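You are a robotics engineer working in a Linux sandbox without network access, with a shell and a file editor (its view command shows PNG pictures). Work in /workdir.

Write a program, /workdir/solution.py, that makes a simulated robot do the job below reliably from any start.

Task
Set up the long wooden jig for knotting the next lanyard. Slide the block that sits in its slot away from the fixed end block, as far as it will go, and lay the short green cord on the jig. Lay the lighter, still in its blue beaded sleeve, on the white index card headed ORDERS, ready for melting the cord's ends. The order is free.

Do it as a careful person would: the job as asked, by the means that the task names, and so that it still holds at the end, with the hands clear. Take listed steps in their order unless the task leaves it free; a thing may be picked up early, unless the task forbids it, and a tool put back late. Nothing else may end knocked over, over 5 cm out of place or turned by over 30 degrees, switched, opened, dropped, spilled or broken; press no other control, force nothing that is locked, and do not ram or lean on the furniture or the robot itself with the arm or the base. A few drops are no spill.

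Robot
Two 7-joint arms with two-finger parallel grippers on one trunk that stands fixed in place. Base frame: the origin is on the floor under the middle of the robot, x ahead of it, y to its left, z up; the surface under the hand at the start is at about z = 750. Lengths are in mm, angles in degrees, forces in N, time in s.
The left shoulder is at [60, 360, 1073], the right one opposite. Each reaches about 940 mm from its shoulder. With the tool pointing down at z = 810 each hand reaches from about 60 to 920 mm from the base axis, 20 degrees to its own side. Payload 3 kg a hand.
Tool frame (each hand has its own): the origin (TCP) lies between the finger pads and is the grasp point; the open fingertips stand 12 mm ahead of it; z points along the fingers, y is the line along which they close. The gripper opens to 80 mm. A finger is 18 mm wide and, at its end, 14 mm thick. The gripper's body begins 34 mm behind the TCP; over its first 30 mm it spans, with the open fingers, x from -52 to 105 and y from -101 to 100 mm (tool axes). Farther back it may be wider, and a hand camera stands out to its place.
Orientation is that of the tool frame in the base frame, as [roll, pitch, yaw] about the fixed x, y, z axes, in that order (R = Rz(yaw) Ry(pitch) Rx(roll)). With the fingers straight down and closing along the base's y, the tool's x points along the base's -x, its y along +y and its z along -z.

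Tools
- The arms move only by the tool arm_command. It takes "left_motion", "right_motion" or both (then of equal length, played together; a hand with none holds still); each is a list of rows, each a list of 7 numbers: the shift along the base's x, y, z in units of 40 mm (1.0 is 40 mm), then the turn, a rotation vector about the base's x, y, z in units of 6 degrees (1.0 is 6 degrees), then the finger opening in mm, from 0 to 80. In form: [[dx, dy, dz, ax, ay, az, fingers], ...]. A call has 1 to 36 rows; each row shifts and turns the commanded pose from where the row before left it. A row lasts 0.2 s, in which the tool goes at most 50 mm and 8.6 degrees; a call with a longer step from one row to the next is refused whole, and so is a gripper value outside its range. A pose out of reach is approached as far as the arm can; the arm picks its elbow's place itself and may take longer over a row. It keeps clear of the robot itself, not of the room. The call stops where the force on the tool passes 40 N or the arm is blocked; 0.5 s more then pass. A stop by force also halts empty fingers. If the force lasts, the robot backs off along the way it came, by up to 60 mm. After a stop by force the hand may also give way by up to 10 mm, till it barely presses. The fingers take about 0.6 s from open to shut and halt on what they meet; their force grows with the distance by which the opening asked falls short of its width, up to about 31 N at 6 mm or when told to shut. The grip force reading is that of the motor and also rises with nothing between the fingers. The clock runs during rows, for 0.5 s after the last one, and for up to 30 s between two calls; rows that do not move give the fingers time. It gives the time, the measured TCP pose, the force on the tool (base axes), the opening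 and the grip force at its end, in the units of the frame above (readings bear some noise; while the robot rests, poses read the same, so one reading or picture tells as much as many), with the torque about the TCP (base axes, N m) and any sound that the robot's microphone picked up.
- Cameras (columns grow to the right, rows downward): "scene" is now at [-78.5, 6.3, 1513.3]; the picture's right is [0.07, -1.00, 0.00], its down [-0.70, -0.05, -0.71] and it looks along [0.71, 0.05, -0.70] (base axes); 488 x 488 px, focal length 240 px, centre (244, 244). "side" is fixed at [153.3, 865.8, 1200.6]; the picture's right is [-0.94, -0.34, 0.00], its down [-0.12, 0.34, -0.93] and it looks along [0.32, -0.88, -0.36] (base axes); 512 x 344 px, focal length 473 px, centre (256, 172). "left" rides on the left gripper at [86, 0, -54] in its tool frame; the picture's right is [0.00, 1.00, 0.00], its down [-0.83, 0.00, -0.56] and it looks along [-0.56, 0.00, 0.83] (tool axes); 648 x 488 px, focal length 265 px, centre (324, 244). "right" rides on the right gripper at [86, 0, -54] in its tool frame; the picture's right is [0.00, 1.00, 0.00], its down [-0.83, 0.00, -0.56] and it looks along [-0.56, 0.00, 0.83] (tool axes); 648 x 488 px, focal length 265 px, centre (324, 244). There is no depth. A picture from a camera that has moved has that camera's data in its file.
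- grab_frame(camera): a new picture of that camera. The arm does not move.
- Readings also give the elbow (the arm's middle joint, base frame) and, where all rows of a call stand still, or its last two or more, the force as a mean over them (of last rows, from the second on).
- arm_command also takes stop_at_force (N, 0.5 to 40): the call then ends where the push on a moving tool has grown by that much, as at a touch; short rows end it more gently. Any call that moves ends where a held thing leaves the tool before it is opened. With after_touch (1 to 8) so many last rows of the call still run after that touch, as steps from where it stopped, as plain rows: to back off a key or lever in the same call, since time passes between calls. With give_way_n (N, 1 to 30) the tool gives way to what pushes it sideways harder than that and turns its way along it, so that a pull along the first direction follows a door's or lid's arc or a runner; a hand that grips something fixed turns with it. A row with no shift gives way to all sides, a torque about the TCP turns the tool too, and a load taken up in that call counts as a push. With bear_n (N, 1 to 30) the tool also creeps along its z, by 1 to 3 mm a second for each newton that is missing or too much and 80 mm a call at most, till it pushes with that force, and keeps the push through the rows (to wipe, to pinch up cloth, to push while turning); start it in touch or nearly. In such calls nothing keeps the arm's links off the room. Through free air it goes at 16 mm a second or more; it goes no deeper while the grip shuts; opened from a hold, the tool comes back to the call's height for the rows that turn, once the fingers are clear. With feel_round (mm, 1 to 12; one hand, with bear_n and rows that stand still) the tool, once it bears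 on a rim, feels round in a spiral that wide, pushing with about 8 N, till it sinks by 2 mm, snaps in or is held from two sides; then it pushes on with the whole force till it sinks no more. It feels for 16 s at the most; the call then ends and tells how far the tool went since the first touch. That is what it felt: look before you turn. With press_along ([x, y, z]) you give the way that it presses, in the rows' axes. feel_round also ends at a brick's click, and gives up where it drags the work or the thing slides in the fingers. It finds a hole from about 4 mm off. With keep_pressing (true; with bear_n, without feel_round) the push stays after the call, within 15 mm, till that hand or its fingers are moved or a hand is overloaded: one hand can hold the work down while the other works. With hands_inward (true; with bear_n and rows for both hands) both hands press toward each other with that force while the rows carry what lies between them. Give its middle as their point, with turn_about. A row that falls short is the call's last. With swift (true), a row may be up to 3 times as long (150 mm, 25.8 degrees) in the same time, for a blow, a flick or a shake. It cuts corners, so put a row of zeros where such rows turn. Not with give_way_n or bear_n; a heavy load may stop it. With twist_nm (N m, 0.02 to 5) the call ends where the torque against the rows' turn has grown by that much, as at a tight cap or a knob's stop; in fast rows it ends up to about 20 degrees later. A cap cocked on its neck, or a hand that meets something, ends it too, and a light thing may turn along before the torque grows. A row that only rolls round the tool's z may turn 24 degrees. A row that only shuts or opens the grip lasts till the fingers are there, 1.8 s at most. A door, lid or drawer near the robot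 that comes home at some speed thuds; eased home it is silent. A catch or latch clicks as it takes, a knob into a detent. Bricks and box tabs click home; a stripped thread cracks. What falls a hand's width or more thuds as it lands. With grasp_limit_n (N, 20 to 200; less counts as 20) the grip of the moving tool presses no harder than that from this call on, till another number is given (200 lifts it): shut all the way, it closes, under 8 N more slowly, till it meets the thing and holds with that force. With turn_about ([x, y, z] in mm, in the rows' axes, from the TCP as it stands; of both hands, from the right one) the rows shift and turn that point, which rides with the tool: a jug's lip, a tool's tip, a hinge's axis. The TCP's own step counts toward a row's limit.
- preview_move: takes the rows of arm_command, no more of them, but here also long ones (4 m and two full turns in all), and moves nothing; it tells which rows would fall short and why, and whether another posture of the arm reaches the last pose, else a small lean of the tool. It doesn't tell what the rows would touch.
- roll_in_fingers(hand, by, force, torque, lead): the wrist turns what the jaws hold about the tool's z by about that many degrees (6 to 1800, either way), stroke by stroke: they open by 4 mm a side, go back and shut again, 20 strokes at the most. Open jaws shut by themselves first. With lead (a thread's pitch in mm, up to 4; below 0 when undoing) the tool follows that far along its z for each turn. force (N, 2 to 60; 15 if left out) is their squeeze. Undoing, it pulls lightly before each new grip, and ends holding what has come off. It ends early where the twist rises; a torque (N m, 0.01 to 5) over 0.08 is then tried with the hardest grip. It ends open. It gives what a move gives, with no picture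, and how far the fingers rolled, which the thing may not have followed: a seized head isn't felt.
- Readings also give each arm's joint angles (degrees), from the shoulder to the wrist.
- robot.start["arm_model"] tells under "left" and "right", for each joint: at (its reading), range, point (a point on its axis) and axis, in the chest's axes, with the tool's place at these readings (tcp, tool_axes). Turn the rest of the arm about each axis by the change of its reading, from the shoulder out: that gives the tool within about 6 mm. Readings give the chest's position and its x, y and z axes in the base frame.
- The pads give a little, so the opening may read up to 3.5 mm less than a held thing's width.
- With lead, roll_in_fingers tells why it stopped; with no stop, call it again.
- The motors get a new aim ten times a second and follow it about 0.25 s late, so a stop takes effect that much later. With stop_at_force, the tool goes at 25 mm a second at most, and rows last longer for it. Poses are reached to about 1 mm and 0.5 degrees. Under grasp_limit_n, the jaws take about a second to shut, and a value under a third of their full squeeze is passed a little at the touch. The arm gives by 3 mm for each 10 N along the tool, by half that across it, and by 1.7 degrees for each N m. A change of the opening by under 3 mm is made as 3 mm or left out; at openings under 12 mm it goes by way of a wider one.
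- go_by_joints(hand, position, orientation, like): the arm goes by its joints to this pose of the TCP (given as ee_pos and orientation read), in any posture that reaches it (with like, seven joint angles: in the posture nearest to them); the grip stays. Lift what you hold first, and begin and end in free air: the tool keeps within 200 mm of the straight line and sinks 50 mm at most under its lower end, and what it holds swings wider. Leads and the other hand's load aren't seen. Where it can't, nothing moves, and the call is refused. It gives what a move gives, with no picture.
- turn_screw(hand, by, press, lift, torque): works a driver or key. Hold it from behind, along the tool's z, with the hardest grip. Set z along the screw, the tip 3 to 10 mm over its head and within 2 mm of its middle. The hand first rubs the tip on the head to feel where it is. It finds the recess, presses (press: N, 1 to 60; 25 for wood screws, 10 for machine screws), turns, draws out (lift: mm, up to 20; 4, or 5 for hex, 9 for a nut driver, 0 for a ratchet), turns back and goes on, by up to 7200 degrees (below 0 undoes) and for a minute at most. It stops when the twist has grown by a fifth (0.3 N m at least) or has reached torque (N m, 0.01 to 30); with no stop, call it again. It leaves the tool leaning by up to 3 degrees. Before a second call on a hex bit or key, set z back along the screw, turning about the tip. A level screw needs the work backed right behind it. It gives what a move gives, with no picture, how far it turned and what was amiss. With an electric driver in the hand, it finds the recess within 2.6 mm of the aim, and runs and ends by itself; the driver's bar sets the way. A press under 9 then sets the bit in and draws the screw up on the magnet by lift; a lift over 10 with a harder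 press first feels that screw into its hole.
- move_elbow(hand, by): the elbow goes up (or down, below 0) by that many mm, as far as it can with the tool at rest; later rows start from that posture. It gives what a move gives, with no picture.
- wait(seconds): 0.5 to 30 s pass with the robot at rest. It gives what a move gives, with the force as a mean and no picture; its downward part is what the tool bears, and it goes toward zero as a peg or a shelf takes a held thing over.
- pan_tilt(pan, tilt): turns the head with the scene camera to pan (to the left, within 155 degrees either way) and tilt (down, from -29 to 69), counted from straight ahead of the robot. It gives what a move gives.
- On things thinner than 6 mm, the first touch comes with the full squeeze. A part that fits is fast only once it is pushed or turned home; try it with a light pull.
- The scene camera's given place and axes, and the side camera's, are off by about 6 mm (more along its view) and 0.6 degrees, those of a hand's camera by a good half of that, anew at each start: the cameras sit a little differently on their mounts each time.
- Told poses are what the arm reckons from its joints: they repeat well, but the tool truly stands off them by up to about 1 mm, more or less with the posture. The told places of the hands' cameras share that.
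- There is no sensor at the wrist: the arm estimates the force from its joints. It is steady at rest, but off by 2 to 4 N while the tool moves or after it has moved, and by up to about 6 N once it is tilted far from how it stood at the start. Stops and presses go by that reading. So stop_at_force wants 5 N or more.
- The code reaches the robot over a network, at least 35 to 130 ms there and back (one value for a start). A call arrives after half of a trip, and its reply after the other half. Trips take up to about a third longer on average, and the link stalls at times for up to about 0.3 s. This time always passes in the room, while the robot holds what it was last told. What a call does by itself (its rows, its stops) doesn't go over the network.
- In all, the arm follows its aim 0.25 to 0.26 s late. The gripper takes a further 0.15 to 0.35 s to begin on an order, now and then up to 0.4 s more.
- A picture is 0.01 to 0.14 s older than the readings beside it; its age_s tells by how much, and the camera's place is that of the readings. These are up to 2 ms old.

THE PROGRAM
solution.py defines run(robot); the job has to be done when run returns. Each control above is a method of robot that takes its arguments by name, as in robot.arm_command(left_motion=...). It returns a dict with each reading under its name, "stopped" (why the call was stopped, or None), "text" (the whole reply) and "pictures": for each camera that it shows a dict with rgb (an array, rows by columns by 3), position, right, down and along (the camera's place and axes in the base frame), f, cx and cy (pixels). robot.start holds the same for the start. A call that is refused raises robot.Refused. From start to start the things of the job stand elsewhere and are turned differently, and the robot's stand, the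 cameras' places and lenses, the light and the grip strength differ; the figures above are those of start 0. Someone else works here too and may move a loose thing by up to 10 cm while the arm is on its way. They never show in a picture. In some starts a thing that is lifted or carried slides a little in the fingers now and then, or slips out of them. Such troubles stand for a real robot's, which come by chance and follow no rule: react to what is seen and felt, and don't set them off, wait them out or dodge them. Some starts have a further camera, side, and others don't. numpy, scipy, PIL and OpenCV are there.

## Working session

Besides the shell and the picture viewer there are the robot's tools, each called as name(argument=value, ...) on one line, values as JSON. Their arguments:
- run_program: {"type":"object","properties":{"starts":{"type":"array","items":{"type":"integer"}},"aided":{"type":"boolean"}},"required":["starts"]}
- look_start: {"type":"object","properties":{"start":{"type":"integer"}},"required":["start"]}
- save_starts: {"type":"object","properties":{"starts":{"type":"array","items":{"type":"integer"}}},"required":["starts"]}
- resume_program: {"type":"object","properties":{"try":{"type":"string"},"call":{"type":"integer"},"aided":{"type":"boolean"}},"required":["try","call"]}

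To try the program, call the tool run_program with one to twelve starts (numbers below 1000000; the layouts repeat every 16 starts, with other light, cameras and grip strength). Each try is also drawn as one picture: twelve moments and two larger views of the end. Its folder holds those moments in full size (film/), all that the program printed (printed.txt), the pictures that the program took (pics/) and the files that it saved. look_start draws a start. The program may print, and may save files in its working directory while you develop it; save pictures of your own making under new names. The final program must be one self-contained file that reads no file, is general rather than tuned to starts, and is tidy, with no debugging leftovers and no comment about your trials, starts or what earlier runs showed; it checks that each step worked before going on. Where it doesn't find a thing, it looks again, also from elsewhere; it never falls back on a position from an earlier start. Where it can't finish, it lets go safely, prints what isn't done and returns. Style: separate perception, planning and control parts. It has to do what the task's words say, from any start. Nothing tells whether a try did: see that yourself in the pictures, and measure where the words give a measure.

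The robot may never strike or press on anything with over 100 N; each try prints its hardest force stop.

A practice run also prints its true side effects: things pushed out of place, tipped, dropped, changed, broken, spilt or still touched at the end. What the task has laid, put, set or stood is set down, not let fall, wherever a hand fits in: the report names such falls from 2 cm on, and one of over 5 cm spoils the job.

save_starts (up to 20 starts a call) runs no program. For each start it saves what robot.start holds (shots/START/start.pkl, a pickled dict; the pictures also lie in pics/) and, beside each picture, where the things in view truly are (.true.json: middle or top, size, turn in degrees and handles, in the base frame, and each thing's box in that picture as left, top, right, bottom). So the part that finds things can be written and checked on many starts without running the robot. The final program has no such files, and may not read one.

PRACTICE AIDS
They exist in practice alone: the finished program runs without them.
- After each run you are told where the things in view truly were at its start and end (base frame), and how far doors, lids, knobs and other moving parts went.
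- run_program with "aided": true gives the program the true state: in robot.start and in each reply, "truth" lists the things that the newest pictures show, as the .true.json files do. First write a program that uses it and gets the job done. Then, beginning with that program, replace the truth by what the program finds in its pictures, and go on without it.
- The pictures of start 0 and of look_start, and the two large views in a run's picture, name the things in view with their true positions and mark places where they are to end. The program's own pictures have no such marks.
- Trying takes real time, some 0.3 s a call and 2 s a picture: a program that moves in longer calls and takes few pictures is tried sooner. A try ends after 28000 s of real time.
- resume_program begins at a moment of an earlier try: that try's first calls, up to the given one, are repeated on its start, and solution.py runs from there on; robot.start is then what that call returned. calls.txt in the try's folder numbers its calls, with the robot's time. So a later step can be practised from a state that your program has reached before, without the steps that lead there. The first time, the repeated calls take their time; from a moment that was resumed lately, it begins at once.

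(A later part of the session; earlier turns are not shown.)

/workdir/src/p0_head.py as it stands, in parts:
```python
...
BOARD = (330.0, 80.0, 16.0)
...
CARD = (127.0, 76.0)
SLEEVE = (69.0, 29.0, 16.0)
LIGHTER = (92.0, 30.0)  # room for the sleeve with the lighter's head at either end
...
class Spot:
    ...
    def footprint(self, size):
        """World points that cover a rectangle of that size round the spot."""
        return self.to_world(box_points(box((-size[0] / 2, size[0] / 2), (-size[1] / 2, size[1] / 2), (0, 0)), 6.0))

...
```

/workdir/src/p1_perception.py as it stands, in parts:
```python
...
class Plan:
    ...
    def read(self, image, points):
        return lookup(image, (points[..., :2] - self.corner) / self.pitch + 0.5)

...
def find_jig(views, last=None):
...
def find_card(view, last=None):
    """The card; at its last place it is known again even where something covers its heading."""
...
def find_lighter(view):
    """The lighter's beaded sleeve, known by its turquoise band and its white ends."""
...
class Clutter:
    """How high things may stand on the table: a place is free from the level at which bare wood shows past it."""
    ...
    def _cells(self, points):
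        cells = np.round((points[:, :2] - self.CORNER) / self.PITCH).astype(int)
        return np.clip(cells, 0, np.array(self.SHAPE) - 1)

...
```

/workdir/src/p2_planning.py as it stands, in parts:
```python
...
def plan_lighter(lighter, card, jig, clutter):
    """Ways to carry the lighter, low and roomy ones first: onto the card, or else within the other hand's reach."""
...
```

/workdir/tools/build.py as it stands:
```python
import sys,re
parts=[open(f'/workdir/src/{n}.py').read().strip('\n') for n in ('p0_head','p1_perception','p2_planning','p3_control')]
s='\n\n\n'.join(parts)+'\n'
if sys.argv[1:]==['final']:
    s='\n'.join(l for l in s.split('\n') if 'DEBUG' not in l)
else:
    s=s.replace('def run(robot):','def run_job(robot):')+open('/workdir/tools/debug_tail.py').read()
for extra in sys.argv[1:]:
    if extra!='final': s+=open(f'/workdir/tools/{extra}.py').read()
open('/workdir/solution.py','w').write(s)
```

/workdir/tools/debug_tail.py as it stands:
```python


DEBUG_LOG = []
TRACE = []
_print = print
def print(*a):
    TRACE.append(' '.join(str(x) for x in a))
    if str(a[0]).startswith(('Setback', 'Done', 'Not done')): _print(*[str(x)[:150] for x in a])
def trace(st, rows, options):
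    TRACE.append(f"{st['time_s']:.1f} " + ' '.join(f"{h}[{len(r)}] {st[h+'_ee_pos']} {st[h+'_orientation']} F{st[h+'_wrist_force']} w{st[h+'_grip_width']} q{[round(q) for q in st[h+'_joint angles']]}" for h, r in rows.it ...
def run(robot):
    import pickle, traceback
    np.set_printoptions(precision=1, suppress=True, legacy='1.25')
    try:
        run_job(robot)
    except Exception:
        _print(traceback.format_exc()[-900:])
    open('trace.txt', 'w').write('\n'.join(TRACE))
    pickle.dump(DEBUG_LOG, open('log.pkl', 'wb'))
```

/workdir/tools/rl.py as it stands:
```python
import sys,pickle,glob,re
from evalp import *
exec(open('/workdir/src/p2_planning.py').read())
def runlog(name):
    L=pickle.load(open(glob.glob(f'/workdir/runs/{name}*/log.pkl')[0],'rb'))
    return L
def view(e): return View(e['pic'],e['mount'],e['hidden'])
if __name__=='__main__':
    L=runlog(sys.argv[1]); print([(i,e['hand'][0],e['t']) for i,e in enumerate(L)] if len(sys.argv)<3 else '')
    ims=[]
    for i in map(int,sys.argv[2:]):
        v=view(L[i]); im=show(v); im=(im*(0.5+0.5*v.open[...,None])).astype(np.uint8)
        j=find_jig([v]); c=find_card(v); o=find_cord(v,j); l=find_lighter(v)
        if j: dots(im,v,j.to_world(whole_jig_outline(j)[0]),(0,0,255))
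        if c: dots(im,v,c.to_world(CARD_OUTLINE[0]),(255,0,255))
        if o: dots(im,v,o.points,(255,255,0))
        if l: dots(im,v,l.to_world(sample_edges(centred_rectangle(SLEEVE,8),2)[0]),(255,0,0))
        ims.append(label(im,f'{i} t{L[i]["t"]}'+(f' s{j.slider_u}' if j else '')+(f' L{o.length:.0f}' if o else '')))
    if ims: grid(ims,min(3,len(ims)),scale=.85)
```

run_program(starts=[320,321,322,323,324,325,326,327])

```text
start 320: the program ran to its end; ended at 224 s after 94 calls; force stops 0; side effects: none; picture: runs/017_start320/film.png
truly, at the start (base frame, mm): lighter middle [829.0, -47.0, 758.0], turned 130.0 degrees; index card middle [641.0, 308.0, 751.0], turned 121.0 degrees; sliding block middle [463.0, -86.0, 780.0], slid to 0.0 (shut 0.0, open 102.0); paracord offcut middle [632.0, 49.0, 752.0]; bracelet jig middle [466.0, -72.0, 780.0], turned -136.0 degrees; paracord middle [730.0, 353.0, 753.0]; shaker lid middle [777.0, 435.0, 831.0], turned -52.0 degrees; shaker lid middle [806.0, 398.0, 831.0], turned -70.0 degrees; salt dial middle [807.0, 398.0, 830.0], turned to 0.0 degrees (shut 0.0, open 90.0); pepper shaker middle [777.0, 435.0, 791.0], turned -52.0 degrees; salt shaker middle [806.0, 398.0, 791.0], turned -70.0 degrees; left sunglasses arm middle [846.0, 226.0, 773.0], turned to -0.0 degrees (shut 0.0, open 82.0); paracord middle [753.0, -115.0, 753.0]; black plunger middle [724.0, -472.0, 756.0], slid to -0.0 (shut 0.0, open 4.0); cord lock middle [735.0, -469.0, 756.0], turned -75.0 degrees; right sunglasses arm middle [861.0, 106.0, 773.0], turned to 0.0 degrees (shut 0.0, open 90.0)
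truly, at the end (base frame, mm): lighter middle [634.0, 309.0, 761.0], turned -149.0 degrees; index card middle [641.0, 308.0, 751.0], turned 121.0 degrees; sliding block middle [385.0, -161.0, 780.0], slid to 101.6 (shut 0.0, open 102.0); paracord offcut middle [446.0, -71.0, 768.0]; bracelet jig middle [462.0, -76.0, 780.0], turned -136.0 degrees; spark wheel middle [613.0, 338.0, 761.0], turned to -0.0 degrees (shut 0.0, open 360.0); beaded sleeve middle [637.0, 304.0, 761.0], turned -149.0 degrees; black plunger middle [724.0, -472.0, 756.0], slid to -0.0 (shut 0.0, open 4.0); shaker lid middle [777.0, 435.0, 831.0], turned -52.0 degrees; cord lock middle [735.0, -469.0, 756.0], turned -75.0 degrees; paracord middle [730.0, 353.0, 753.0]; pepper shaker middle [777.0, 435.0, 791.0], turned -52.0 degrees; shaker lid middle [806.0, 398.0, 831.0], turned -70.0 degrees; salt dial middle [807.0, 398.0, 830.0], turned to 0.0 degrees (shut 0.0, open 90.0); salt shaker middle [806.0, 398.0, 791.0], turned -70.0 degrees
truly, parts that move: sliding block slides from 0 (shut) to 102 (open) mm: 0 at the start, 0 to 101.6 on the way, 101.6 at the end; salt dial turns from 0 (shut) to 90 (open) degrees: 0 at the start, 0 to 0 on the way, 0 at the end; left sunglasses arm turns from 0 (shut) to 82 (open) degrees: -0 at the start, -0 to -0 on the way, -0 at the end; black plunger slides from 0 (shut) to 4 (open) mm: -0 at the start, -0 to -0 on the way, -0 at the end; right sunglasses arm turns from 0 (shut) to 90 (open) degrees: 0 at the start, 0 to 0 on the way, 0 at the end; pepper dial turns from 0 (shut) to 90 (open) degrees: 90 at the start, 90 to 90 on the way, 90 at the end; spark wheel turns from 0 (shut) to 360 (open) degrees: 0 at the start, 0 to 0 on the way, -0 at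 the end; gas lever slides from 0 (shut) to 3 (open) mm: -0 at the start, -0 to -0 on the way, -0 at the end
Done.

start 321: the program ran to its end; ended at 214 s after 89 calls; force stops 0; side effects: none; picture: runs/017_start321/film.png
truly, at the start (base frame, mm): lighter middle [829.0, -47.0, 758.0], turned 130.0 degrees; index card middle [651.0, 296.0, 751.0], turned -81.0 degrees; sliding block middle [481.0, 36.0, 780.0], slid to 0.0 (shut 0.0, open 102.0); paracord offcut middle [632.0, 49.0, 752.0]; bracelet jig middle [487.0, 23.0, 780.0], turned 83.0 degrees; paracord middle [753.0, -115.0, 753.0]; beaded sleeve middle [825.0, -51.0, 758.0], turned 130.0 degrees; paracord middle [730.0, 353.0, 753.0]; shaker lid middle [776.0, 436.0, 831.0], turned -52.0 degrees; pepper dial middle [776.0, 436.0, 830.0], turned to 90.0 degrees (shut 0.0, open 90.0); candle lid middle [900.0, -200.0, 791.0], turned -90.0 degrees; shaker lid middle [806.0, 398.0, 831.0], turned -70.0 degrees; salt dial middle [807.0, 398.0, 830.0], turned to 0.0 degrees (shut 0.0, open 90.0); candle tin middle [900.0, -200.0, 771.0], turned -90.0 degrees; pepper shaker middle [776.0, 436.0, 791.0], turned -52.0 degrees; bottle cap middle [983.0, 33.0, 950.0], turned -110.0 degrees
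truly, at the end (base frame, mm): lighter middle [650.0, 302.0, 761.0], turned -169.0 degrees; index card middle [651.0, 296.0, 751.0], turned -81.0 degrees; sliding block middle [494.0, 141.0, 780.0], slid to 101.5 (shut 0.0, open 102.0); paracord offcut middle [502.0, 36.0, 768.0]; bracelet jig middle [487.0, 27.0, 780.0], turned 83.0 degrees; spark wheel middle [641.0, 337.0, 761.0], turned to 0.0 degrees (shut 0.0, open 360.0); beaded sleeve middle [651.0, 297.0, 761.0], turned -169.0 degrees; black plunger middle [724.0, -471.0, 756.0], slid to -0.0 (shut 0.0, open 4.0); shaker lid middle [776.0, 436.0, 831.0], turned -52.0 degrees; pepper dial middle [776.0, 436.0, 830.0], turned to 90.0 degrees (shut 0.0, open 90.0); cord lock middle [735.0, -469.0, 756.0], turned -75.0 degrees; paracord middle [730.0, 353.0, 753.0]; pepper shaker middle [776.0, 436.0, 791.0], turned -52.0 degrees; shaker lid middle [806.0, 398.0, 831.0], turned -70.0 degrees; salt dial middle [807.0, 398.0, 830.0], turned to 0.0 degrees (shut 0.0, open 90.0); salt shaker middle [806.0, 398.0, 791.0], turned -70.0 degrees
truly, parts that move: sliding block slides from 0 (shut) to 102 (open) mm: 0 at the start, 0 to 101.5 on the way, 101.5 at the end; pepper dial turns from 0 (shut) to 90 (open) degrees: 90 at the start, 90 to 90 on the way, 90 at the end; salt dial turns from 0 (shut) to 90 (open) degrees: 0 at the start, 0 to 0 on the way, 0 at the end; left sunglasses arm turns from 0 (shut) to 82 (open) degrees: -0 at the start, -0 to -0 on the way, -0 at the end; right sunglasses arm turns from 0 (shut) to 90 (open) degrees: 0 at the start, 0 to 0 on the way, 0 at the end; gas lever slides from 0 (shut) to 3 (open) mm: -0 at the start, -0 to -0 on the way, -0 at the end; spark wheel turns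 from 0 (shut) to 360 (open) degrees: 0 at the start, 0 to 0 on the way, 0 at the end; black plunger slides from 0 (shut) to 4 (open) mm: -0 at the start, -0 to -0 on the way, -0 at the end
Done.

start 322: the program ran to its end; ended at 213 s after 93 calls; force stops 0; side effects: none; picture: runs/017_start322/film.png
truly, at the start (base frame, mm): lighter middle [779.0, -97.0, 758.0], turned 130.0 degrees; index card middle [570.0, 343.0, 751.0], turned -136.0 degrees; sliding block middle [419.0, -91.0, 780.0], slid to 0.0 (shut 0.0, open 102.0); paracord offcut middle [582.0, -1.0, 752.0]; bracelet jig middle [418.0, -106.0, 780.0], turned 55.0 degrees; shaker lid middle [726.0, 386.0, 831.0], turned -52.0 degrees; pepper dial middle [726.0, 386.0, 830.0], turned to 90.0 degrees (shut 0.0, open 90.0); shaker lid middle [756.0, 348.0, 831.0], turned -70.0 degrees; paracord middle [703.0, -165.0, 753.0]; salt dial middle [757.0, 348.0, 830.0], turned to 0.0 degrees (shut 0.0, open 90.0); paracord middle [680.0, 303.0, 753.0]; pepper shaker middle [726.0, 386.0, 791.0], turned -52.0 degrees; salt shaker middle [756.0, 348.0, 791.0], turned -70.0 degrees; beaded sleeve middle [775.0, -101.0, 758.0], turned 130.0 degrees; candle lid middle [850.0, -250.0, 791.0], turned -90.0 degrees; left sunglasses arm middle [796.0, 177.0, 773.0], turned to -0.0 degrees (shut 0.0, open 82.0)
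truly, at the end (base frame, mm): lighter middle [575.0, 345.0, 761.0], turned 134.0 degrees; index card middle [570.0, 343.0, 751.0], turned -136.0 degrees; sliding block middle [481.0, -7.0, 780.0], slid to 101.6 (shut 0.0, open 102.0); paracord offcut middle [439.0, -104.0, 768.0]; bracelet jig middle [422.0, -105.0, 780.0], turned 55.0 degrees; beaded sleeve middle [571.0, 341.0, 761.0], turned 134.0 degrees; spark wheel middle [599.0, 372.0, 761.0], turned to 0.0 degrees (shut 0.0, open 360.0); shaker lid middle [726.0, 386.0, 831.0], turned -52.0 degrees; pepper dial middle [726.0, 386.0, 830.0], turned to 90.0 degrees (shut 0.0, open 90.0); black plunger middle [674.0, -521.0, 756.0], slid to -0.0 (shut 0.0, open 4.0); cord lock middle [685.0, -519.0, 756.0], turned -75.0 degrees; paracord middle [680.0, 303.0, 753.0]; pepper shaker middle [726.0, 386.0, 791.0], turned -52.0 degrees; shaker lid middle [756.0, 348.0, 831.0], turned -70.0 degrees; salt dial middle [757.0, 348.0, 830.0], turned to 0.0 degrees (shut 0.0, open 90.0); salt shaker middle [756.0, 348.0, 791.0], turned -70.0 degrees
truly, parts that move: sliding block slides from 0 (shut) to 102 (open) mm: 0 at the start, 0 to 101.6 on the way, 101.6 at the end; pepper dial turns from 0 (shut) to 90 (open) degrees: 90 at the start, 90 to 90 on the way, 90 at the end; salt dial turns from 0 (shut) to 90 (open) degrees: 0 at the start, 0 to 0 on the way, 0 at the end; left sunglasses arm turns from 0 (shut) to 82 (open) degrees: -0 at the start, -0 to -0 on the way, -0 at the end; right sunglasses arm turns from 0 (shut) to 90 (open) degrees: 0 at the start, 0 to 0 on the way, 0 at the end; gas lever slides from 0 (shut) to 3 (open) mm: -0 at the start, -0 to -0 on the way, -0 at the end; spark wheel turns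 from 0 (shut) to 360 (open) degrees: 0 at the start, 0 to 0 on the way, 0 at the end; black plunger slides from 0 (shut) to 4 (open) mm: -0 at the start, -0 to -0 on the way, -0 at the end
Done.

start 323: the program ran to its end; ended at 205 s after 91 calls; force stops 0; side effects: none; picture: runs/017_start323/film.png
truly, at the start (base frame, mm): lighter middle [829.0, 3.0, 758.0], turned 130.0 degrees; index card middle [621.0, 354.0, 751.0], turned -40.0 degrees; sliding block middle [392.0, 140.0, 780.0], slid to 0.0 (shut 0.0, open 102.0); paracord offcut middle [632.0, 99.0, 752.0]; bracelet jig middle [399.0, 127.0, 780.0], turned 86.0 degrees; paracord middle [753.0, -65.0, 753.0]; paracord middle [730.0, 403.0, 753.0]; beaded sleeve middle [825.0, -1.0, 758.0], turned 130.0 degrees; candle lid middle [900.0, -150.0, 791.0], turned -90.0 degrees; shaker lid middle [776.0, 486.0, 831.0], turned -52.0 degrees; pepper dial middle [776.0, 486.0, 830.0], turned to 90.0 degrees (shut 0.0, open 90.0); candle tin middle [900.0, -150.0, 771.0], turned -90.0 degrees; shaker lid middle [806.0, 448.0, 831.0], turned -70.0 degrees; salt dial middle [807.0, 448.0, 830.0], turned to 0.0 degrees (shut 0.0, open 90.0); pepper shaker middle [776.0, 486.0, 791.0], turned -52.0 degrees; bottle cap middle [983.0, 83.0, 950.0], turned -110.0 degrees
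truly, at the end (base frame, mm): lighter middle [625.0, 351.0, 761.0], turned 50.0 degrees; index card middle [621.0, 354.0, 751.0], turned -40.0 degrees; sliding block middle [398.0, 245.0, 780.0], slid to 101.5 (shut 0.0, open 102.0); paracord offcut middle [412.0, 135.0, 768.0]; bracelet jig middle [399.0, 131.0, 780.0], turned 86.0 degrees; beaded sleeve middle [621.0, 354.0, 761.0], turned 50.0 degrees; black plunger middle [724.0, -421.0, 756.0], slid to -0.0 (shut 0.0, open 4.0); paracord middle [730.0, 403.0, 753.0]; cord lock middle [735.0, -419.0, 756.0], turned -75.0 degrees; shaker lid middle [776.0, 486.0, 831.0], turned -52.0 degrees; pepper dial middle [776.0, 486.0, 830.0], turned to 90.0 degrees (shut 0.0, open 90.0); pepper shaker middle [776.0, 486.0, 791.0], turned -52.0 degrees; shaker lid middle [806.0, 448.0, 831.0], turned -70.0 degrees; salt dial middle [807.0, 448.0, 830.0], turned to 0.0 degrees (shut 0.0, open 90.0); salt shaker middle [806.0, 448.0, 791.0], turned -70.0 degrees
truly, parts that move: sliding block slides from 0 (shut) to 102 (open) mm: 0 at the start, 0 to 101.5 on the way, 101.5 at the end; pepper dial turns from 0 (shut) to 90 (open) degrees: 90 at the start, 90 to 90 on the way, 90 at the end; salt dial turns from 0 (shut) to 90 (open) degrees: 0 at the start, 0 to 0 on the way, 0 at the end; left sunglasses arm turns from 0 (shut) to 82 (open) degrees: -0 at the start, -0 to -0 on the way, -0 at the end; right sunglasses arm turns from 0 (shut) to 90 (open) degrees: 0 at the start, 0 to 0 on the way, 0 at the end; black plunger slides from 0 (shut) to 4 (open) mm: -0 at the start, -0 to -0 on the way, -0 at the end; spark wheel turns from 0 (shut) to 360 (open) degrees: 0 at the start, 0 to 0 on the way, 0 at the end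; gas lever slides from 0 (shut) to 3 (open) mm: -0 at the start, -0 to -0 on the way, -0 at the end
Done.

start 324: the program ran to its end; ended at 191 s after 87 calls; force stops 0; side effects: none; picture: runs/017_start324/film.png
truly, at the start (base frame, mm): index card middle [620.0, 309.0, 751.0], turned 122.0 degrees; sliding block middle [467.0, 8.0, 780.0], slid to 0.0 (shut 0.0, open 102.0); paracord offcut middle [632.0, -1.0, 752.0]; bracelet jig middle [479.0, 0.0, 780.0], turned 113.0 degrees; shaker lid middle [776.0, 386.0, 831.0], turned -52.0 degrees; pepper dial middle [776.0, 386.0, 830.0], turned to 90.0 degrees (shut 0.0, open 90.0); shaker lid middle [806.0, 348.0, 831.0], turned -70.0 degrees; salt dial middle [807.0, 348.0, 830.0], turned to 0.0 degrees (shut 0.0, open 90.0); paracord middle [730.0, 303.0, 753.0]; pepper shaker middle [776.0, 386.0, 791.0], turned -52.0 degrees; salt shaker middle [806.0, 348.0, 791.0], turned -70.0 degrees; paracord middle [753.0, -165.0, 753.0]; left sunglasses arm middle [846.0, 177.0, 773.0], turned to -0.0 degrees (shut 0.0, open 82.0); beaded sleeve middle [825.0, -101.0, 758.0], turned 130.0 degrees
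truly, at the end (base frame, mm): lighter middle [617.0, 314.0, 761.0], turned -148.0 degrees; index card middle [620.0, 309.0, 751.0], turned 122.0 degrees; sliding block middle [427.0, 107.0, 780.0], slid to 101.2 (shut 0.0, open 102.0); paracord offcut middle [486.0, 22.0, 768.0]; bracelet jig middle [478.0, 5.0, 780.0], turned 113.0 degrees; beaded sleeve middle [620.0, 310.0, 761.0], turned -148.0 degrees; shaker lid middle [776.0, 386.0, 831.0], turned -52.0 degrees; pepper dial middle [776.0, 386.0, 830.0], turned to 90.0 degrees (shut 0.0, open 90.0); black plunger middle [724.0, -521.0, 756.0], slid to -0.0 (shut 0.0, open 4.0); cord lock middle [735.0, -519.0, 756.0], turned -75.0 degrees; paracord middle [730.0, 303.0, 753.0]; pepper shaker middle [776.0, 386.0, 791.0], turned -52.0 degrees; shaker lid middle [806.0, 348.0, 831.0], turned -70.0 degrees; salt dial middle [807.0, 348.0, 830.0], turned to 0.0 degrees (shut 0.0, open 90.0); paracord offcut middle [666.0, 676.0, 752.0]; salt shaker middle [806.0, 348.0, 791.0], turned -70.0 degrees
truly, parts that move: sliding block slides from 0 (shut) to 102 (open) mm: 0 at the start, 0 to 101.2 on the way, 101.2 at the end; pepper dial turns from 0 (shut) to 90 (open) degrees: 90 at the start, 90 to 90 on the way, 90 at the end; salt dial turns from 0 (shut) to 90 (open) degrees: 0 at the start, 0 to 0 on the way, 0 at the end; left sunglasses arm turns from 0 (shut) to 82 (open) degrees: -0 at the start, -0 to -0 on the way, -0 at the end; right sunglasses arm turns from 0 (shut) to 90 (open) degrees: 0 at the start, 0 to 0 on the way, 0 at the end; spark wheel turns from 0 (shut) to 360 (open) degrees: 0 at the start, 0 to 0 on the way, -0 at the end; gas lever slides from 0 (shut) to 3 (open) mm: -0 at the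 start, -0 to -0 on the way, -0 at the end; black plunger slides from 0 (shut) to 4 (open) mm: -0 at the start, -0 to -0 on the way, -0 at the end
Done.

start 325: the program ran to its end; ended at 220 s after 93 calls; force stops 0; side effects: none; picture: runs/017_start325/film.png
truly, at the start (base frame, mm): index card middle [639.0, 414.0, 751.0], turned -117.0 degrees; sliding block middle [473.0, -49.0, 780.0], slid to 0.0 (shut 0.0, open 102.0); paracord offcut middle [632.0, 49.0, 752.0]; bracelet jig middle [467.0, -35.0, 780.0], turned -99.0 degrees; shaker lid middle [777.0, 435.0, 831.0], turned -52.0 degrees; pepper dial middle [776.0, 436.0, 830.0], turned to 90.0 degrees (shut 0.0, open 90.0); shaker lid middle [806.0, 398.0, 831.0], turned -70.0 degrees; salt dial middle [807.0, 398.0, 830.0], turned to 0.0 degrees (shut 0.0, open 90.0); paracord middle [730.0, 353.0, 753.0]; pepper shaker middle [777.0, 435.0, 791.0], turned -52.0 degrees; salt shaker middle [806.0, 398.0, 791.0], turned -70.0 degrees; left sunglasses arm middle [846.0, 226.0, 773.0], turned to -0.0 degrees (shut 0.0, open 82.0); paracord middle [753.0, -115.0, 753.0]; black plunger middle [724.0, -472.0, 756.0], slid to -0.0 (shut 0.0, open 4.0); cord lock middle [735.0, -469.0, 756.0], turned -75.0 degrees; right sunglasses arm middle [861.0, 106.0, 773.0], turned to 0.0 degrees (shut 0.0, open 90.0)
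truly, at the end (base frame, mm): lighter middle [640.0, 419.0, 761.0], turned 154.0 degrees; index card middle [639.0, 414.0, 751.0], turned -117.0 degrees; sliding block middle [457.0, -153.0, 780.0], slid to 101.6 (shut 0.0, open 102.0); paracord offcut middle [452.0, -46.0, 768.0]; bracelet jig middle [466.0, -39.0, 780.0], turned -99.0 degrees; beaded sleeve middle [638.0, 414.0, 761.0], turned 154.0 degrees; spark wheel middle [654.0, 452.0, 761.0], turned to -0.0 degrees (shut 0.0, open 360.0); black plunger middle [724.0, -472.0, 756.0], slid to -0.0 (shut 0.0, open 4.0); shaker lid middle [777.0, 435.0, 831.0], turned -52.0 degrees; pepper dial middle [776.0, 436.0, 830.0], turned to 90.0 degrees (shut 0.0, open 90.0); cord lock middle [735.0, -469.0, 756.0], turned -75.0 degrees; paracord middle [730.0, 353.0, 753.0]; pepper shaker middle [777.0, 435.0, 791.0], turned -52.0 degrees; shaker lid middle [806.0, 398.0, 831.0], turned -70.0 degrees; salt dial middle [807.0, 398.0, 830.0], turned to 0.0 degrees (shut 0.0, open 90.0); salt shaker middle [806.0, 398.0, 791.0], turned -70.0 degrees
truly, parts that move: sliding block slides from 0 (shut) to 102 (open) mm: 0 at the start, 0 to 101.6 on the way, 101.6 at the end; pepper dial turns from 0 (shut) to 90 (open) degrees: 90 at the start, 90 to 90 on the way, 90 at the end; salt dial turns from 0 (shut) to 90 (open) degrees: 0 at the start, 0 to 0 on the way, 0 at the end; left sunglasses arm turns from 0 (shut) to 82 (open) degrees: -0 at the start, -0 to -0 on the way, -0 at the end; black plunger slides from 0 (shut) to 4 (open) mm: -0 at the start, -0 to -0 on the way, -0 at the end; right sunglasses arm turns from 0 (shut) to 90 (open) degrees: 0 at the start, 0 to 0 on the way, 0 at the end; gas lever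 slides from 0 (shut) to 3 (open) mm: -0 at the start, -0 to -0 on the way, -0 at the end; spark wheel turns from 0 (shut) to 360 (open) degrees: 0 at the start, 0 to 0 on the way, -0 at the end
Done.

start 326: the program ran to its end; ended at 434 s after 202 calls; force stops 0; side effects: none; picture: runs/017_start326/film.png
truly, at the start (base frame, mm): lighter middle [779.0, -47.0, 758.0], turned 130.0 degrees; index card middle [596.0, 390.0, 751.0], turned 87.0 degrees; sliding block middle [373.0, -38.0, 780.0], slid to 0.0 (shut 0.0, open 102.0); paracord offcut middle [582.0, 49.0, 752.0]; bracelet jig middle [365.0, -26.0, 780.0], turned -88.0 degrees; shaker lid middle [727.0, 435.0, 831.0], turned -52.0 degrees; pepper dial middle [726.0, 436.0, 830.0], turned to 90.0 degrees (shut 0.0, open 90.0); shaker lid middle [756.0, 398.0, 831.0], turned -70.0 degrees; salt dial middle [757.0, 398.0, 830.0], turned to 0.0 degrees (shut 0.0, open 90.0); paracord middle [680.0, 353.0, 753.0]; paracord middle [703.0, -115.0, 753.0]; pepper shaker middle [727.0, 435.0, 791.0], turned -52.0 degrees; salt shaker middle [756.0, 398.0, 791.0], turned -70.0 degrees; left sunglasses arm middle [796.0, 226.0, 773.0], turned to -0.0 degrees (shut 0.0, open 82.0); beaded sleeve middle [775.0, -51.0, 758.0], turned 130.0 degrees; candle lid middle [850.0, -200.0, 791.0], turned -90.0 degrees
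truly, at the end (base frame, mm): lighter middle [598.0, 397.0, 761.0], turned 162.0 degrees; index card middle [596.0, 390.0, 751.0], turned 87.0 degrees; sliding block middle [376.0, -143.0, 780.0], slid to 101.4 (shut 0.0, open 102.0); paracord offcut middle [351.0, -38.0, 768.0]; bracelet jig middle [364.0, -30.0, 780.0], turned -88.0 degrees; beaded sleeve middle [596.0, 391.0, 761.0], turned 162.0 degrees; spark wheel middle [606.0, 432.0, 761.0], turned to -0.0 degrees (shut 0.0, open 360.0); shaker lid middle [727.0, 435.0, 831.0], turned -52.0 degrees; pepper dial middle [726.0, 436.0, 830.0], turned to 90.0 degrees (shut 0.0, open 90.0); black plunger middle [674.0, -472.0, 756.0], slid to -0.0 (shut 0.0, open 4.0); cord lock middle [685.0, -469.0, 756.0], turned -75.0 degrees; paracord middle [680.0, 353.0, 753.0]; pepper shaker middle [727.0, 435.0, 791.0], turned -52.0 degrees; shaker lid middle [756.0, 398.0, 831.0], turned -70.0 degrees; salt dial middle [757.0, 398.0, 830.0], turned to 0.0 degrees (shut 0.0, open 90.0); salt shaker middle [756.0, 398.0, 791.0], turned -70.0 degrees
truly, parts that move: sliding block slides from 0 (shut) to 102 (open) mm: 0 at the start, 0 to 101.4 on the way, 101.4 at the end; pepper dial turns from 0 (shut) to 90 (open) degrees: 90 at the start, 90 to 90 on the way, 90 at the end; salt dial turns from 0 (shut) to 90 (open) degrees: 0 at the start, 0 to 0 on the way, 0 at the end; left sunglasses arm turns from 0 (shut) to 82 (open) degrees: -0 at the start, -0 to -0 on the way, -0 at the end; right sunglasses arm turns from 0 (shut) to 90 (open) degrees: 0 at the start, 0 to 0 on the way, 0 at the end; gas lever slides from 0 (shut) to 3 (open) mm: -0 at the start, -0 to -0 on the way, -0 at the end; spark wheel turns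 from 0 (shut) to 360 (open) degrees: 0 at the start, 0 to 0 on the way, -0 at the end; black plunger slides from 0 (shut) to 4 (open) mm: -0 at the start, -0 to -0 on the way, -0 at the end
Done.

start 327: the program ran to its end; ended at 228 s after 96 calls; force stops 0; side effects: none; picture: runs/017_start327/film.png
truly, at the start (base frame, mm): index card middle [524.0, 294.0, 751.0], turned 6.0 degrees; sliding block middle [296.0, -72.0, 780.0], slid to 0.0 (shut 0.0, open 102.0); paracord offcut middle [532.0, -51.0, 752.0]; bracelet jig middle [305.0, -84.0, 780.0], turned 95.0 degrees; shaker lid middle [676.0, 336.0, 831.0], turned -52.0 degrees; pepper dial middle [676.0, 336.0, 830.0], turned to 90.0 degrees (shut 0.0, open 90.0); shaker lid middle [706.0, 298.0, 831.0], turned -70.0 degrees; salt dial middle [707.0, 298.0, 830.0], turned to 0.0 degrees (shut 0.0, open 90.0); paracord middle [653.0, -215.0, 753.0]; paracord middle [630.0, 253.0, 753.0]; pepper shaker middle [676.0, 336.0, 791.0], turned -52.0 degrees; salt shaker middle [706.0, 298.0, 791.0], turned -70.0 degrees; candle lid middle [800.0, -300.0, 791.0], turned -90.0 degrees; beaded sleeve middle [725.0, -151.0, 758.0], turned 130.0 degrees; left sunglasses arm middle [746.0, 127.0, 773.0], turned to -0.0 degrees (shut 0.0, open 82.0); candle tin middle [800.0, -300.0, 771.0], turned -90.0 degrees
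truly, at the end (base frame, mm): lighter middle [529.0, 295.0, 761.0], turned 96.0 degrees; index card middle [524.0, 294.0, 751.0], turned 6.0 degrees; sliding block middle [286.0, 32.0, 780.0], slid to 101.3 (shut 0.0, open 102.0); paracord offcut middle [316.0, -72.0, 768.0]; bracelet jig middle [305.0, -80.0, 780.0], turned 96.0 degrees; beaded sleeve middle [524.0, 294.0, 761.0], turned 96.0 degrees; spark wheel middle [565.0, 302.0, 761.0], turned to 0.0 degrees (shut 0.0, open 360.0); shaker lid middle [676.0, 336.0, 831.0], turned -52.0 degrees; pepper dial middle [676.0, 336.0, 830.0], turned to 90.0 degrees (shut 0.0, open 90.0); pepper shaker middle [676.0, 336.0, 791.0], turned -52.0 degrees; black plunger middle [624.0, -571.0, 756.0], slid to -0.0 (shut 0.0, open 4.0); paracord offcut middle [566.0, 626.0, 752.0]; shaker lid middle [706.0, 298.0, 831.0], turned -70.0 degrees; salt dial middle [707.0, 298.0, 830.0], turned to 0.0 degrees (shut 0.0, open 90.0); cord lock middle [635.0, -569.0, 756.0], turned -75.0 degrees; paracord middle [630.0, 253.0, 753.0]
truly, parts that move: sliding block slides from 0 (shut) to 102 (open) mm: 0 at the start, 0 to 101.3 on the way, 101.3 at the end; pepper dial turns from 0 (shut) to 90 (open) degrees: 90 at the start, 90 to 90 on the way, 90 at the end; salt dial turns from 0 (shut) to 90 (open) degrees: 0 at the start, 0 to 0 on the way, 0 at the end; left sunglasses arm turns from 0 (shut) to 82 (open) degrees: -0 at the start, -0 to -0 on the way, -0 at the end; right sunglasses arm turns from 0 (shut) to 90 (open) degrees: 0 at the start, 0 to 0 on the way, 0 at the end; spark wheel turns from 0 (shut) to 360 (open) degrees: 0 at the start, 0 to 0 on the way, 0 at the end; black plunger slides from 0 (shut) to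 4 (open) mm: -0 at the start, -0 to -0 on the way, -0 at the end; gas lever slides from 0 (shut) to 3 (open) mm: -0 at the start, -0 to -0 on the way, -0 at the end
Done.
```

```bash
cd /workdir && cut -c1-70 runs/017_start326/calls.txt | head -5; python3 - <<'EOF'
import re
L=open('/workdir/runs/017_start326/calls.txt').read().split('\n')
print(' | '.join(re.sub(r'\s+',' ',l)[:38] for l in L if 'grab' in l))
EOF
ls runs/017_start326/pics | grep png | tr '\n' ' '
```

```text
1 2.1 s arm_command
2 2.2 s grab_frame
3 2.6 s grab_frame
4 8.3 s arm_command
5 9.8 s arm_command
2 2.2 s grab_frame | 3 2.6 s grab_frame | 6 9.9 s grab_frame | 9 17.3 s grab_frame | 10 17.8 s grab_frame | 19 44.1 s grab_frame | 21 47.2 s grab_frame | 25 57.6 s grab_frame | 33 76.4 s grab_frame | 41 101.6 s grab_frame | 44 112.5 s grab_frame | 48 121.4 s grab_frame | 51 126.5 s grab_frame | 66 158.0 s grab_frame | 68 161.6 s grab_frame | 71 166.8 s grab_frame | 85 190.3 s grab_frame | 87 195.2 s grab_frame | 89 198.8 s grab_frame | 92 207.6 s grab_frame | 106 234.5 s grab_frame | 108 238.0 s grab_frame | 112 248.8 s grab_frame | 126 272.3 s grab_frame | 129 279.2 s grab_frame | 131 282.9 s grab_frame | 136 299.1 s grab_frame | 152 332.4 s grab_frame | 154 335.9 s grab_frame | 158 346.6 s grab_frame | 172 369.5 s grab_frame | 175 376.3 s grab_frame | 177 379.9 s grab_frame | 180 388.7 s grab_frame | 187 403.6 s grab_frame | 198 424.5 s grab_frame | 201 431.3 s grab_frame
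000_left.png 000_right.png 000_scene.png 000_side.png 002_left.png 003_right.png 007_right.png 011_left.png 012_right.png 024_right.png 027_right.png 033_left.png 043_left.png 054_left.png 058_left.png 063_right.png 067_right.png 086_left.png 088_left.png 092_left.png 108_left.png 110_left.png 113_left.png 116_left.png 132_left.png 135_left.png 139_right.png 155_right.png 158_left.png 161_left.png 167_right.png 185_left.png 187_left.png 191_right.png 207_right.png 210_left.png 212_left.png 215_left.png 223_left.png 235_right.png 238_left.png 
```

View /workdir/runs/017_start326/film.png

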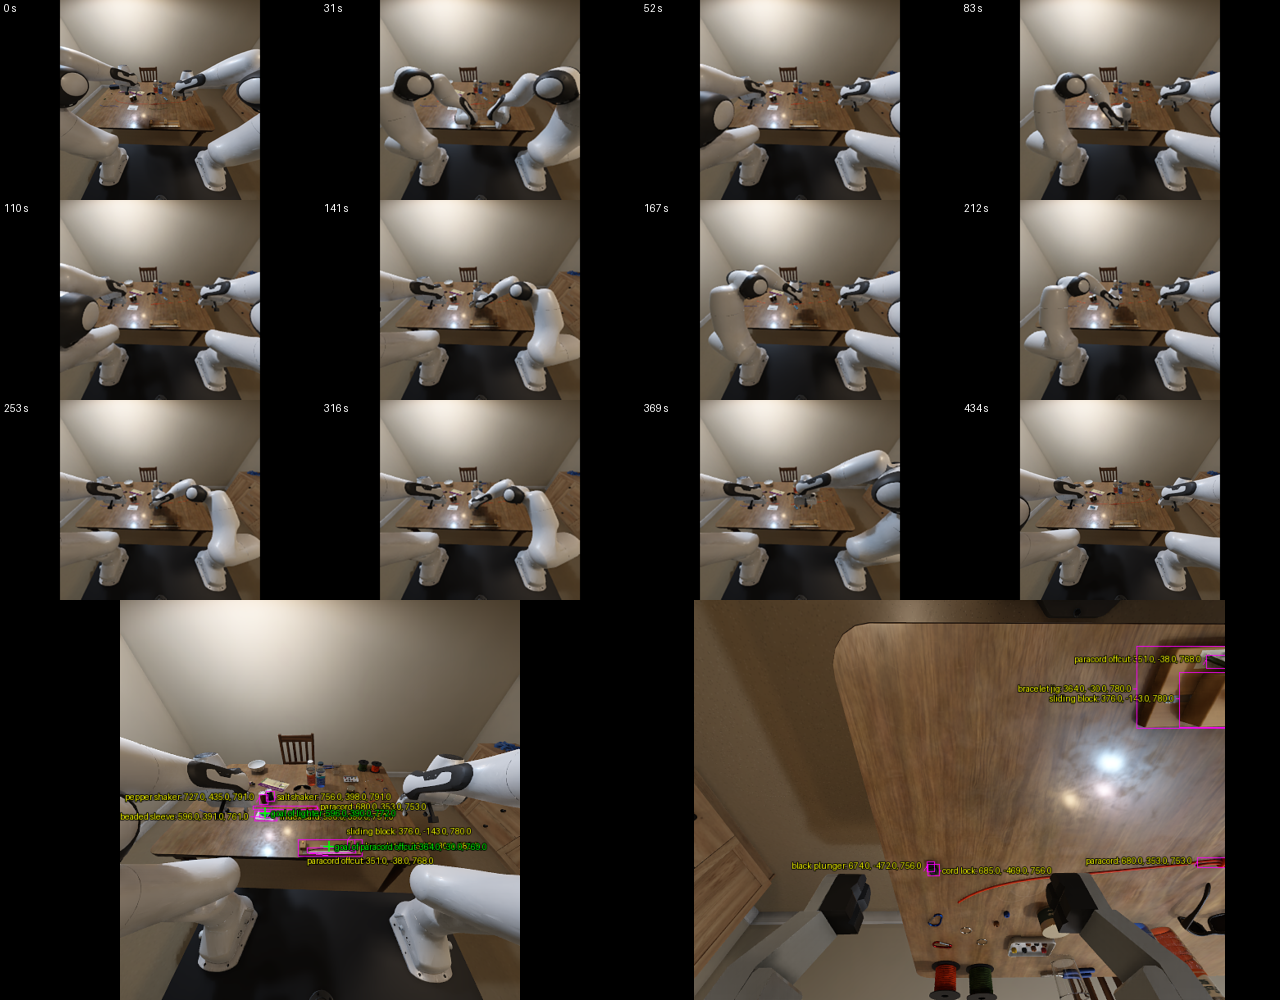

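```bash
cd /workdir && cp solution.py /tmp/final_017.py && cat tools/t5.py && python3 tools/build.py
```

```text
import sys,time
from rl import *
import re
for name in sys.argv[1:]:
    L=runlog(name); tr=open(glob.glob(f'/workdir/runs/{name}*/trace.txt')[0]).read()
    V=[view(e) for e in L[:13]]
    jig=card=lig=None
    for v in V[:6]: jig=find_jig([v],jig) or jig
    jig=replace(jig,slider_u=114.)
    for v in V: card=card or find_card(v)
    for v in V[:12]: lig=find_lighter(v) or lig
    t=time.time()
    cl=Clutter(V[:2]+V[7:12],[(jig.footprint(BOARD),28),(lig.footprint(LIGHTER),12),(card.footprint(CARD),10)])
    print(name,lig)
    for c in islice(plan_lighter(lig,card,jig,cl),5):
        print('  ',c.hand,round(c.grasp.yaw),c.grasp.lean,'span',round(wrist_span(c.hand,c.grasp)),'turn',round(wrist_turn(c.hand,c.grasp)),c.release.position.round(),round(c.release.yaw),c.final,round(c.route[0].h),len(c.route),round(time.time()-t,1))
```

run_program(starts=[326], aided=true)

```text
start 326: the program ran to its end; ended at 337 s after 156 calls; force stops 0; side effects: none; picture: runs/018_start326/film.png
truly, at the start (base frame, mm): lighter middle [779.0, -47.0, 758.0], turned 130.0 degrees; index card middle [596.0, 390.0, 751.0], turned 87.0 degrees; sliding block middle [373.0, -38.0, 780.0], slid to 0.0 (shut 0.0, open 102.0); paracord offcut middle [582.0, 49.0, 752.0]; bracelet jig middle [365.0, -26.0, 780.0], turned -88.0 degrees; shaker lid middle [727.0, 435.0, 831.0], turned -52.0 degrees; pepper dial middle [726.0, 436.0, 830.0], turned to 90.0 degrees (shut 0.0, open 90.0); shaker lid middle [756.0, 398.0, 831.0], turned -70.0 degrees; salt dial middle [757.0, 398.0, 830.0], turned to 0.0 degrees (shut 0.0, open 90.0); paracord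 middle [680.0, 353.0, 753.0]; paracord middle [703.0, -115.0, 753.0]; pepper shaker middle [727.0, 435.0, 791.0], turned -52.0 degrees; salt shaker middle [756.0, 398.0, 791.0], turned -70.0 degrees; left sunglasses arm middle [796.0, 226.0, 773.0], turned to -0.0 degrees (shut 0.0, open 82.0); beaded sleeve middle [775.0, -51.0, 758.0], turned 130.0 degrees; candle lid middle [850.0, -200.0, 791.0], turned -90.0 degrees
truly, at the end (base frame, mm): lighter middle [597.0, 396.0, 761.0], turned 162.0 degrees; index card middle [596.0, 390.0, 751.0], turned 87.0 degrees; sliding block middle [374.0, -143.0, 780.0], slid to 101.5 (shut 0.0, open 102.0); paracord offcut middle [349.0, -40.0, 768.0]; bracelet jig middle [363.0, -30.0, 780.0], turned -88.0 degrees; beaded sleeve middle [595.0, 391.0, 761.0], turned 162.0 degrees; spark wheel middle [605.0, 431.0, 761.0], turned to 0.0 degrees (shut 0.0, open 360.0); shaker lid middle [727.0, 435.0, 831.0], turned -52.0 degrees; pepper dial middle [726.0, 436.0, 830.0], turned to 90.0 degrees (shut 0.0, open 90.0); black plunger middle [674.0, -472.0, 756.0], slid to -0.0 (shut 0.0, open 4.0); cord lock middle [685.0, -469.0, 756.0], turned -75.0 degrees; paracord middle [680.0, 353.0, 753.0]; pepper shaker middle [727.0, 435.0, 791.0], turned -52.0 degrees; shaker lid middle [756.0, 398.0, 831.0], turned -70.0 degrees; salt dial middle [757.0, 398.0, 830.0], turned to 0.0 degrees (shut 0.0, open 90.0); salt shaker middle [756.0, 398.0, 791.0], turned -70.0 degrees
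truly, parts that move: sliding block slides from 0 (shut) to 102 (open) mm: 0 at the start, 0 to 101.5 on the way, 101.5 at the end; pepper dial turns from 0 (shut) to 90 (open) degrees: 90 at the start, 90 to 90 on the way, 90 at the end; salt dial turns from 0 (shut) to 90 (open) degrees: 0 at the start, 0 to 0 on the way, 0 at the end; left sunglasses arm turns from 0 (shut) to 82 (open) degrees: -0 at the start, -0 to -0 on the way, -0 at the end; right sunglasses arm turns from 0 (shut) to 90 (open) degrees: 0 at the start, 0 to 0 on the way, 0 at the end; gas lever slides from 0 (shut) to 3 (open) mm: -0 at the start, -0 to -0 on the way, -0 at the end; spark wheel turns from 0 (shut) to 360 (open) degrees: 0 at the start, 0 to 0 on the way, 0 at the end; black plunger slides from 0 (shut) to 4 (open) mm: -0 at the start, -0 to -0 on the way, -0 at the end
Done.
```

```bash
cd /workdir && grep -E "LIGHTER PLAN|PREVIEW" runs/018_start326/trace.txt | sed -E 's/Pose\(position=array//g; s/([0-9]\.[0-9])[0-9]+/\1/g' | cut -c1-330; cd tools; python3 rl.py 018_start326; cat > t6.py <<'EOF'
from rl import *
L=runlog('018_start326'); V=[view(e) for e in L]
jig=None
for v in V[:6]: jig=find_jig([v],jig) or jig
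card=None
for v in V: card=card or find_card(v)
idx=list(map(int,sys.argv[1:]))
lig=find_lighter(V[idx[-1]]); print(lig,card)
cl=Clutter([V[i] for i in idx],[(jig.footprint(BOARD),28),(lig.footprint(LIGHTER),12),(card.footprint(CARD),10)])
im=cv2.applyColorMap(np.clip(cl.height*2,0,255).astype(np.uint8),cv2.COLORMAP_JET)
for p in np.r_[card.footprint(CARD),lig.footprint(SLEEVE)]: im[tuple(cl._cells(p[None])[0])]=255
cv2.imwrite('../pics/m.png',cv2.resize(im[::-1,::-1][50:230,10:220],None,fx=3.5,fy=3.5,interpolation=0))
for c in islice(plan_lighter(lig,card,jig,cl),40):
    if c.final: print('  ',c.hand,round(c.grasp.yaw),c.grasp.lean,c.release.position.round(),round(c.release.yaw),c.final,round(c.route[0].h),len(c.route))
    else: print(c.hand[0],end='')
EOF
```

```text
LIGHTER PLAN Carry(hand='right', grasp=([774.2, -47.9, 765.1]), yaw=42.0, lean=-10), route=(([774.2, -47.9, 797.1]), yaw=42.0, lean=-10), ([600. ,  80. , 797.1]), yaw=42.0, lean=-10)), release=([600. ,  80. , 765.1]), yaw=42.0, lean=-10), offset=0.0, final=False)
LIGHTER PLAN Carry(hand='left', grasp=([598.7,  81.5, 764. ]), yaw=42.0, lean=0), route=(([598.7,  81.5, 796. ]), yaw=42.0, lean=0), ([600.,  80., 796.]), yaw=42.0, lean=0)), release=([600.,  80., 764.]), yaw=42.0, lean=0), offset=0.0, final=False)
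LIGHTER PLAN Carry(hand='left', grasp=([603.5,  78.3, 764. ]), yaw=222.0, lean=0), route=(([603.5,  78.3, 796. ]), yaw=-137.9, lean=0), ([600.,  80., 796.]), yaw=-138.0, lean=0)), release=([600.,  80., 764.]), yaw=222.0, lean=0), offset=0.0, final=False)
LIGHTER PLAN Carry(hand='right', grasp=([598.1,  81.7, 764. ]), yaw=44.0, lean=0), route=(([598.1,  81.7, 796. ]), yaw=44.0, lean=0), ([600.,  80., 796.]), yaw=44.0, lean=0)), release=([600.,  80., 764.]), yaw=44.0, lean=0), offset=0.0, final=False)
LIGHTER PLAN Carry(hand='left', grasp=([598.3,  80.9, 765.1]), yaw=224.0, lean=10), route=(([598.3,  80.9, 797.1]), yaw=-135.9, lean=10), ([594.7, 390.7, 797.1]), yaw=-108.3, lean=10)), release=([594.7, 390.7, 765.1]), yaw=251.6, lean=10), offset=0.0, final=True)
[(0, 'l', 2.2), (1, 'r', 2.2), (2, 'r', 9.6), (3, 'l', 17.1), (4, 'r', 17.1), (5, 'r', 43.8), (6, 'r', 47.0), (7, 'l', 57.3), (8, 'l', 76.1), (9, 'l', 101.3), (10, 'l', 112.3), (11, 'r', 119.5), (12, 'r', 124.8), (13, 'l', 156.0), (14, 'l', 159.5), (15, 'l', 164.9), (16, 'l', 188.0), (17, 'l', 192.9), (18, 'l', 196.5), (19, 'l', 205.4), (20, 'l', 232.7), (21, 'l', 236.4), (22, 'r', 247.2), (23, 'r', 270.5), (24, 'l', 277.4), (25, 'l', 281.0), (26, 'l', 289.7), (27, 'l', 304.4), (28, 'r', 327.7), (29, 'l', 334.6)]
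```

```bash
cd /workdir/tools; python3 t6.py 0 1 9 10 11 13 14; cp ../pics/m.png ../pics/m1.png; python3 rl.py 018_start326 0 13; python3 - <<'EOF'
import cv2,numpy as np
a=cv2.imread('/workdir/pics/m1.png'); b=cv2.imread('/workdir/pics/m.png')
a=cv2.resize(a,None,fx=b.shape[0]/a.shape[0],fy=b.shape[0]/a.shape[0]); cv2.imwrite('/workdir/pics/m.png',np.hstack([a[:b.shape[0]],b]))
EOF
```

```text
Spot(x=np.float64(598.6794805696496), y=np.float64(81.47413536416369), yaw=np.float64(42.0)) Spot(x=np.float64(595.7381666474952), y=np.float64(392.6113662709508), yaw=np.float64(87.03911217090554))
llrllrllrrrr   left 222 10 [596. 393. 765.] 252 True 47 2
llrllrllrrrr   left 42 10 [596. 393. 765.] 252 True 47 2
   left 222 0 [596. 393. 764.] 239 True 46 2
   left 222 10 [596. 393. 765.] 239 True 47 2
   left 42 0 [596. 393. 764.] 239 True 46 2
   left 42 10 [596. 393. 765.] 239 True 47 2
llrllrllrr
```

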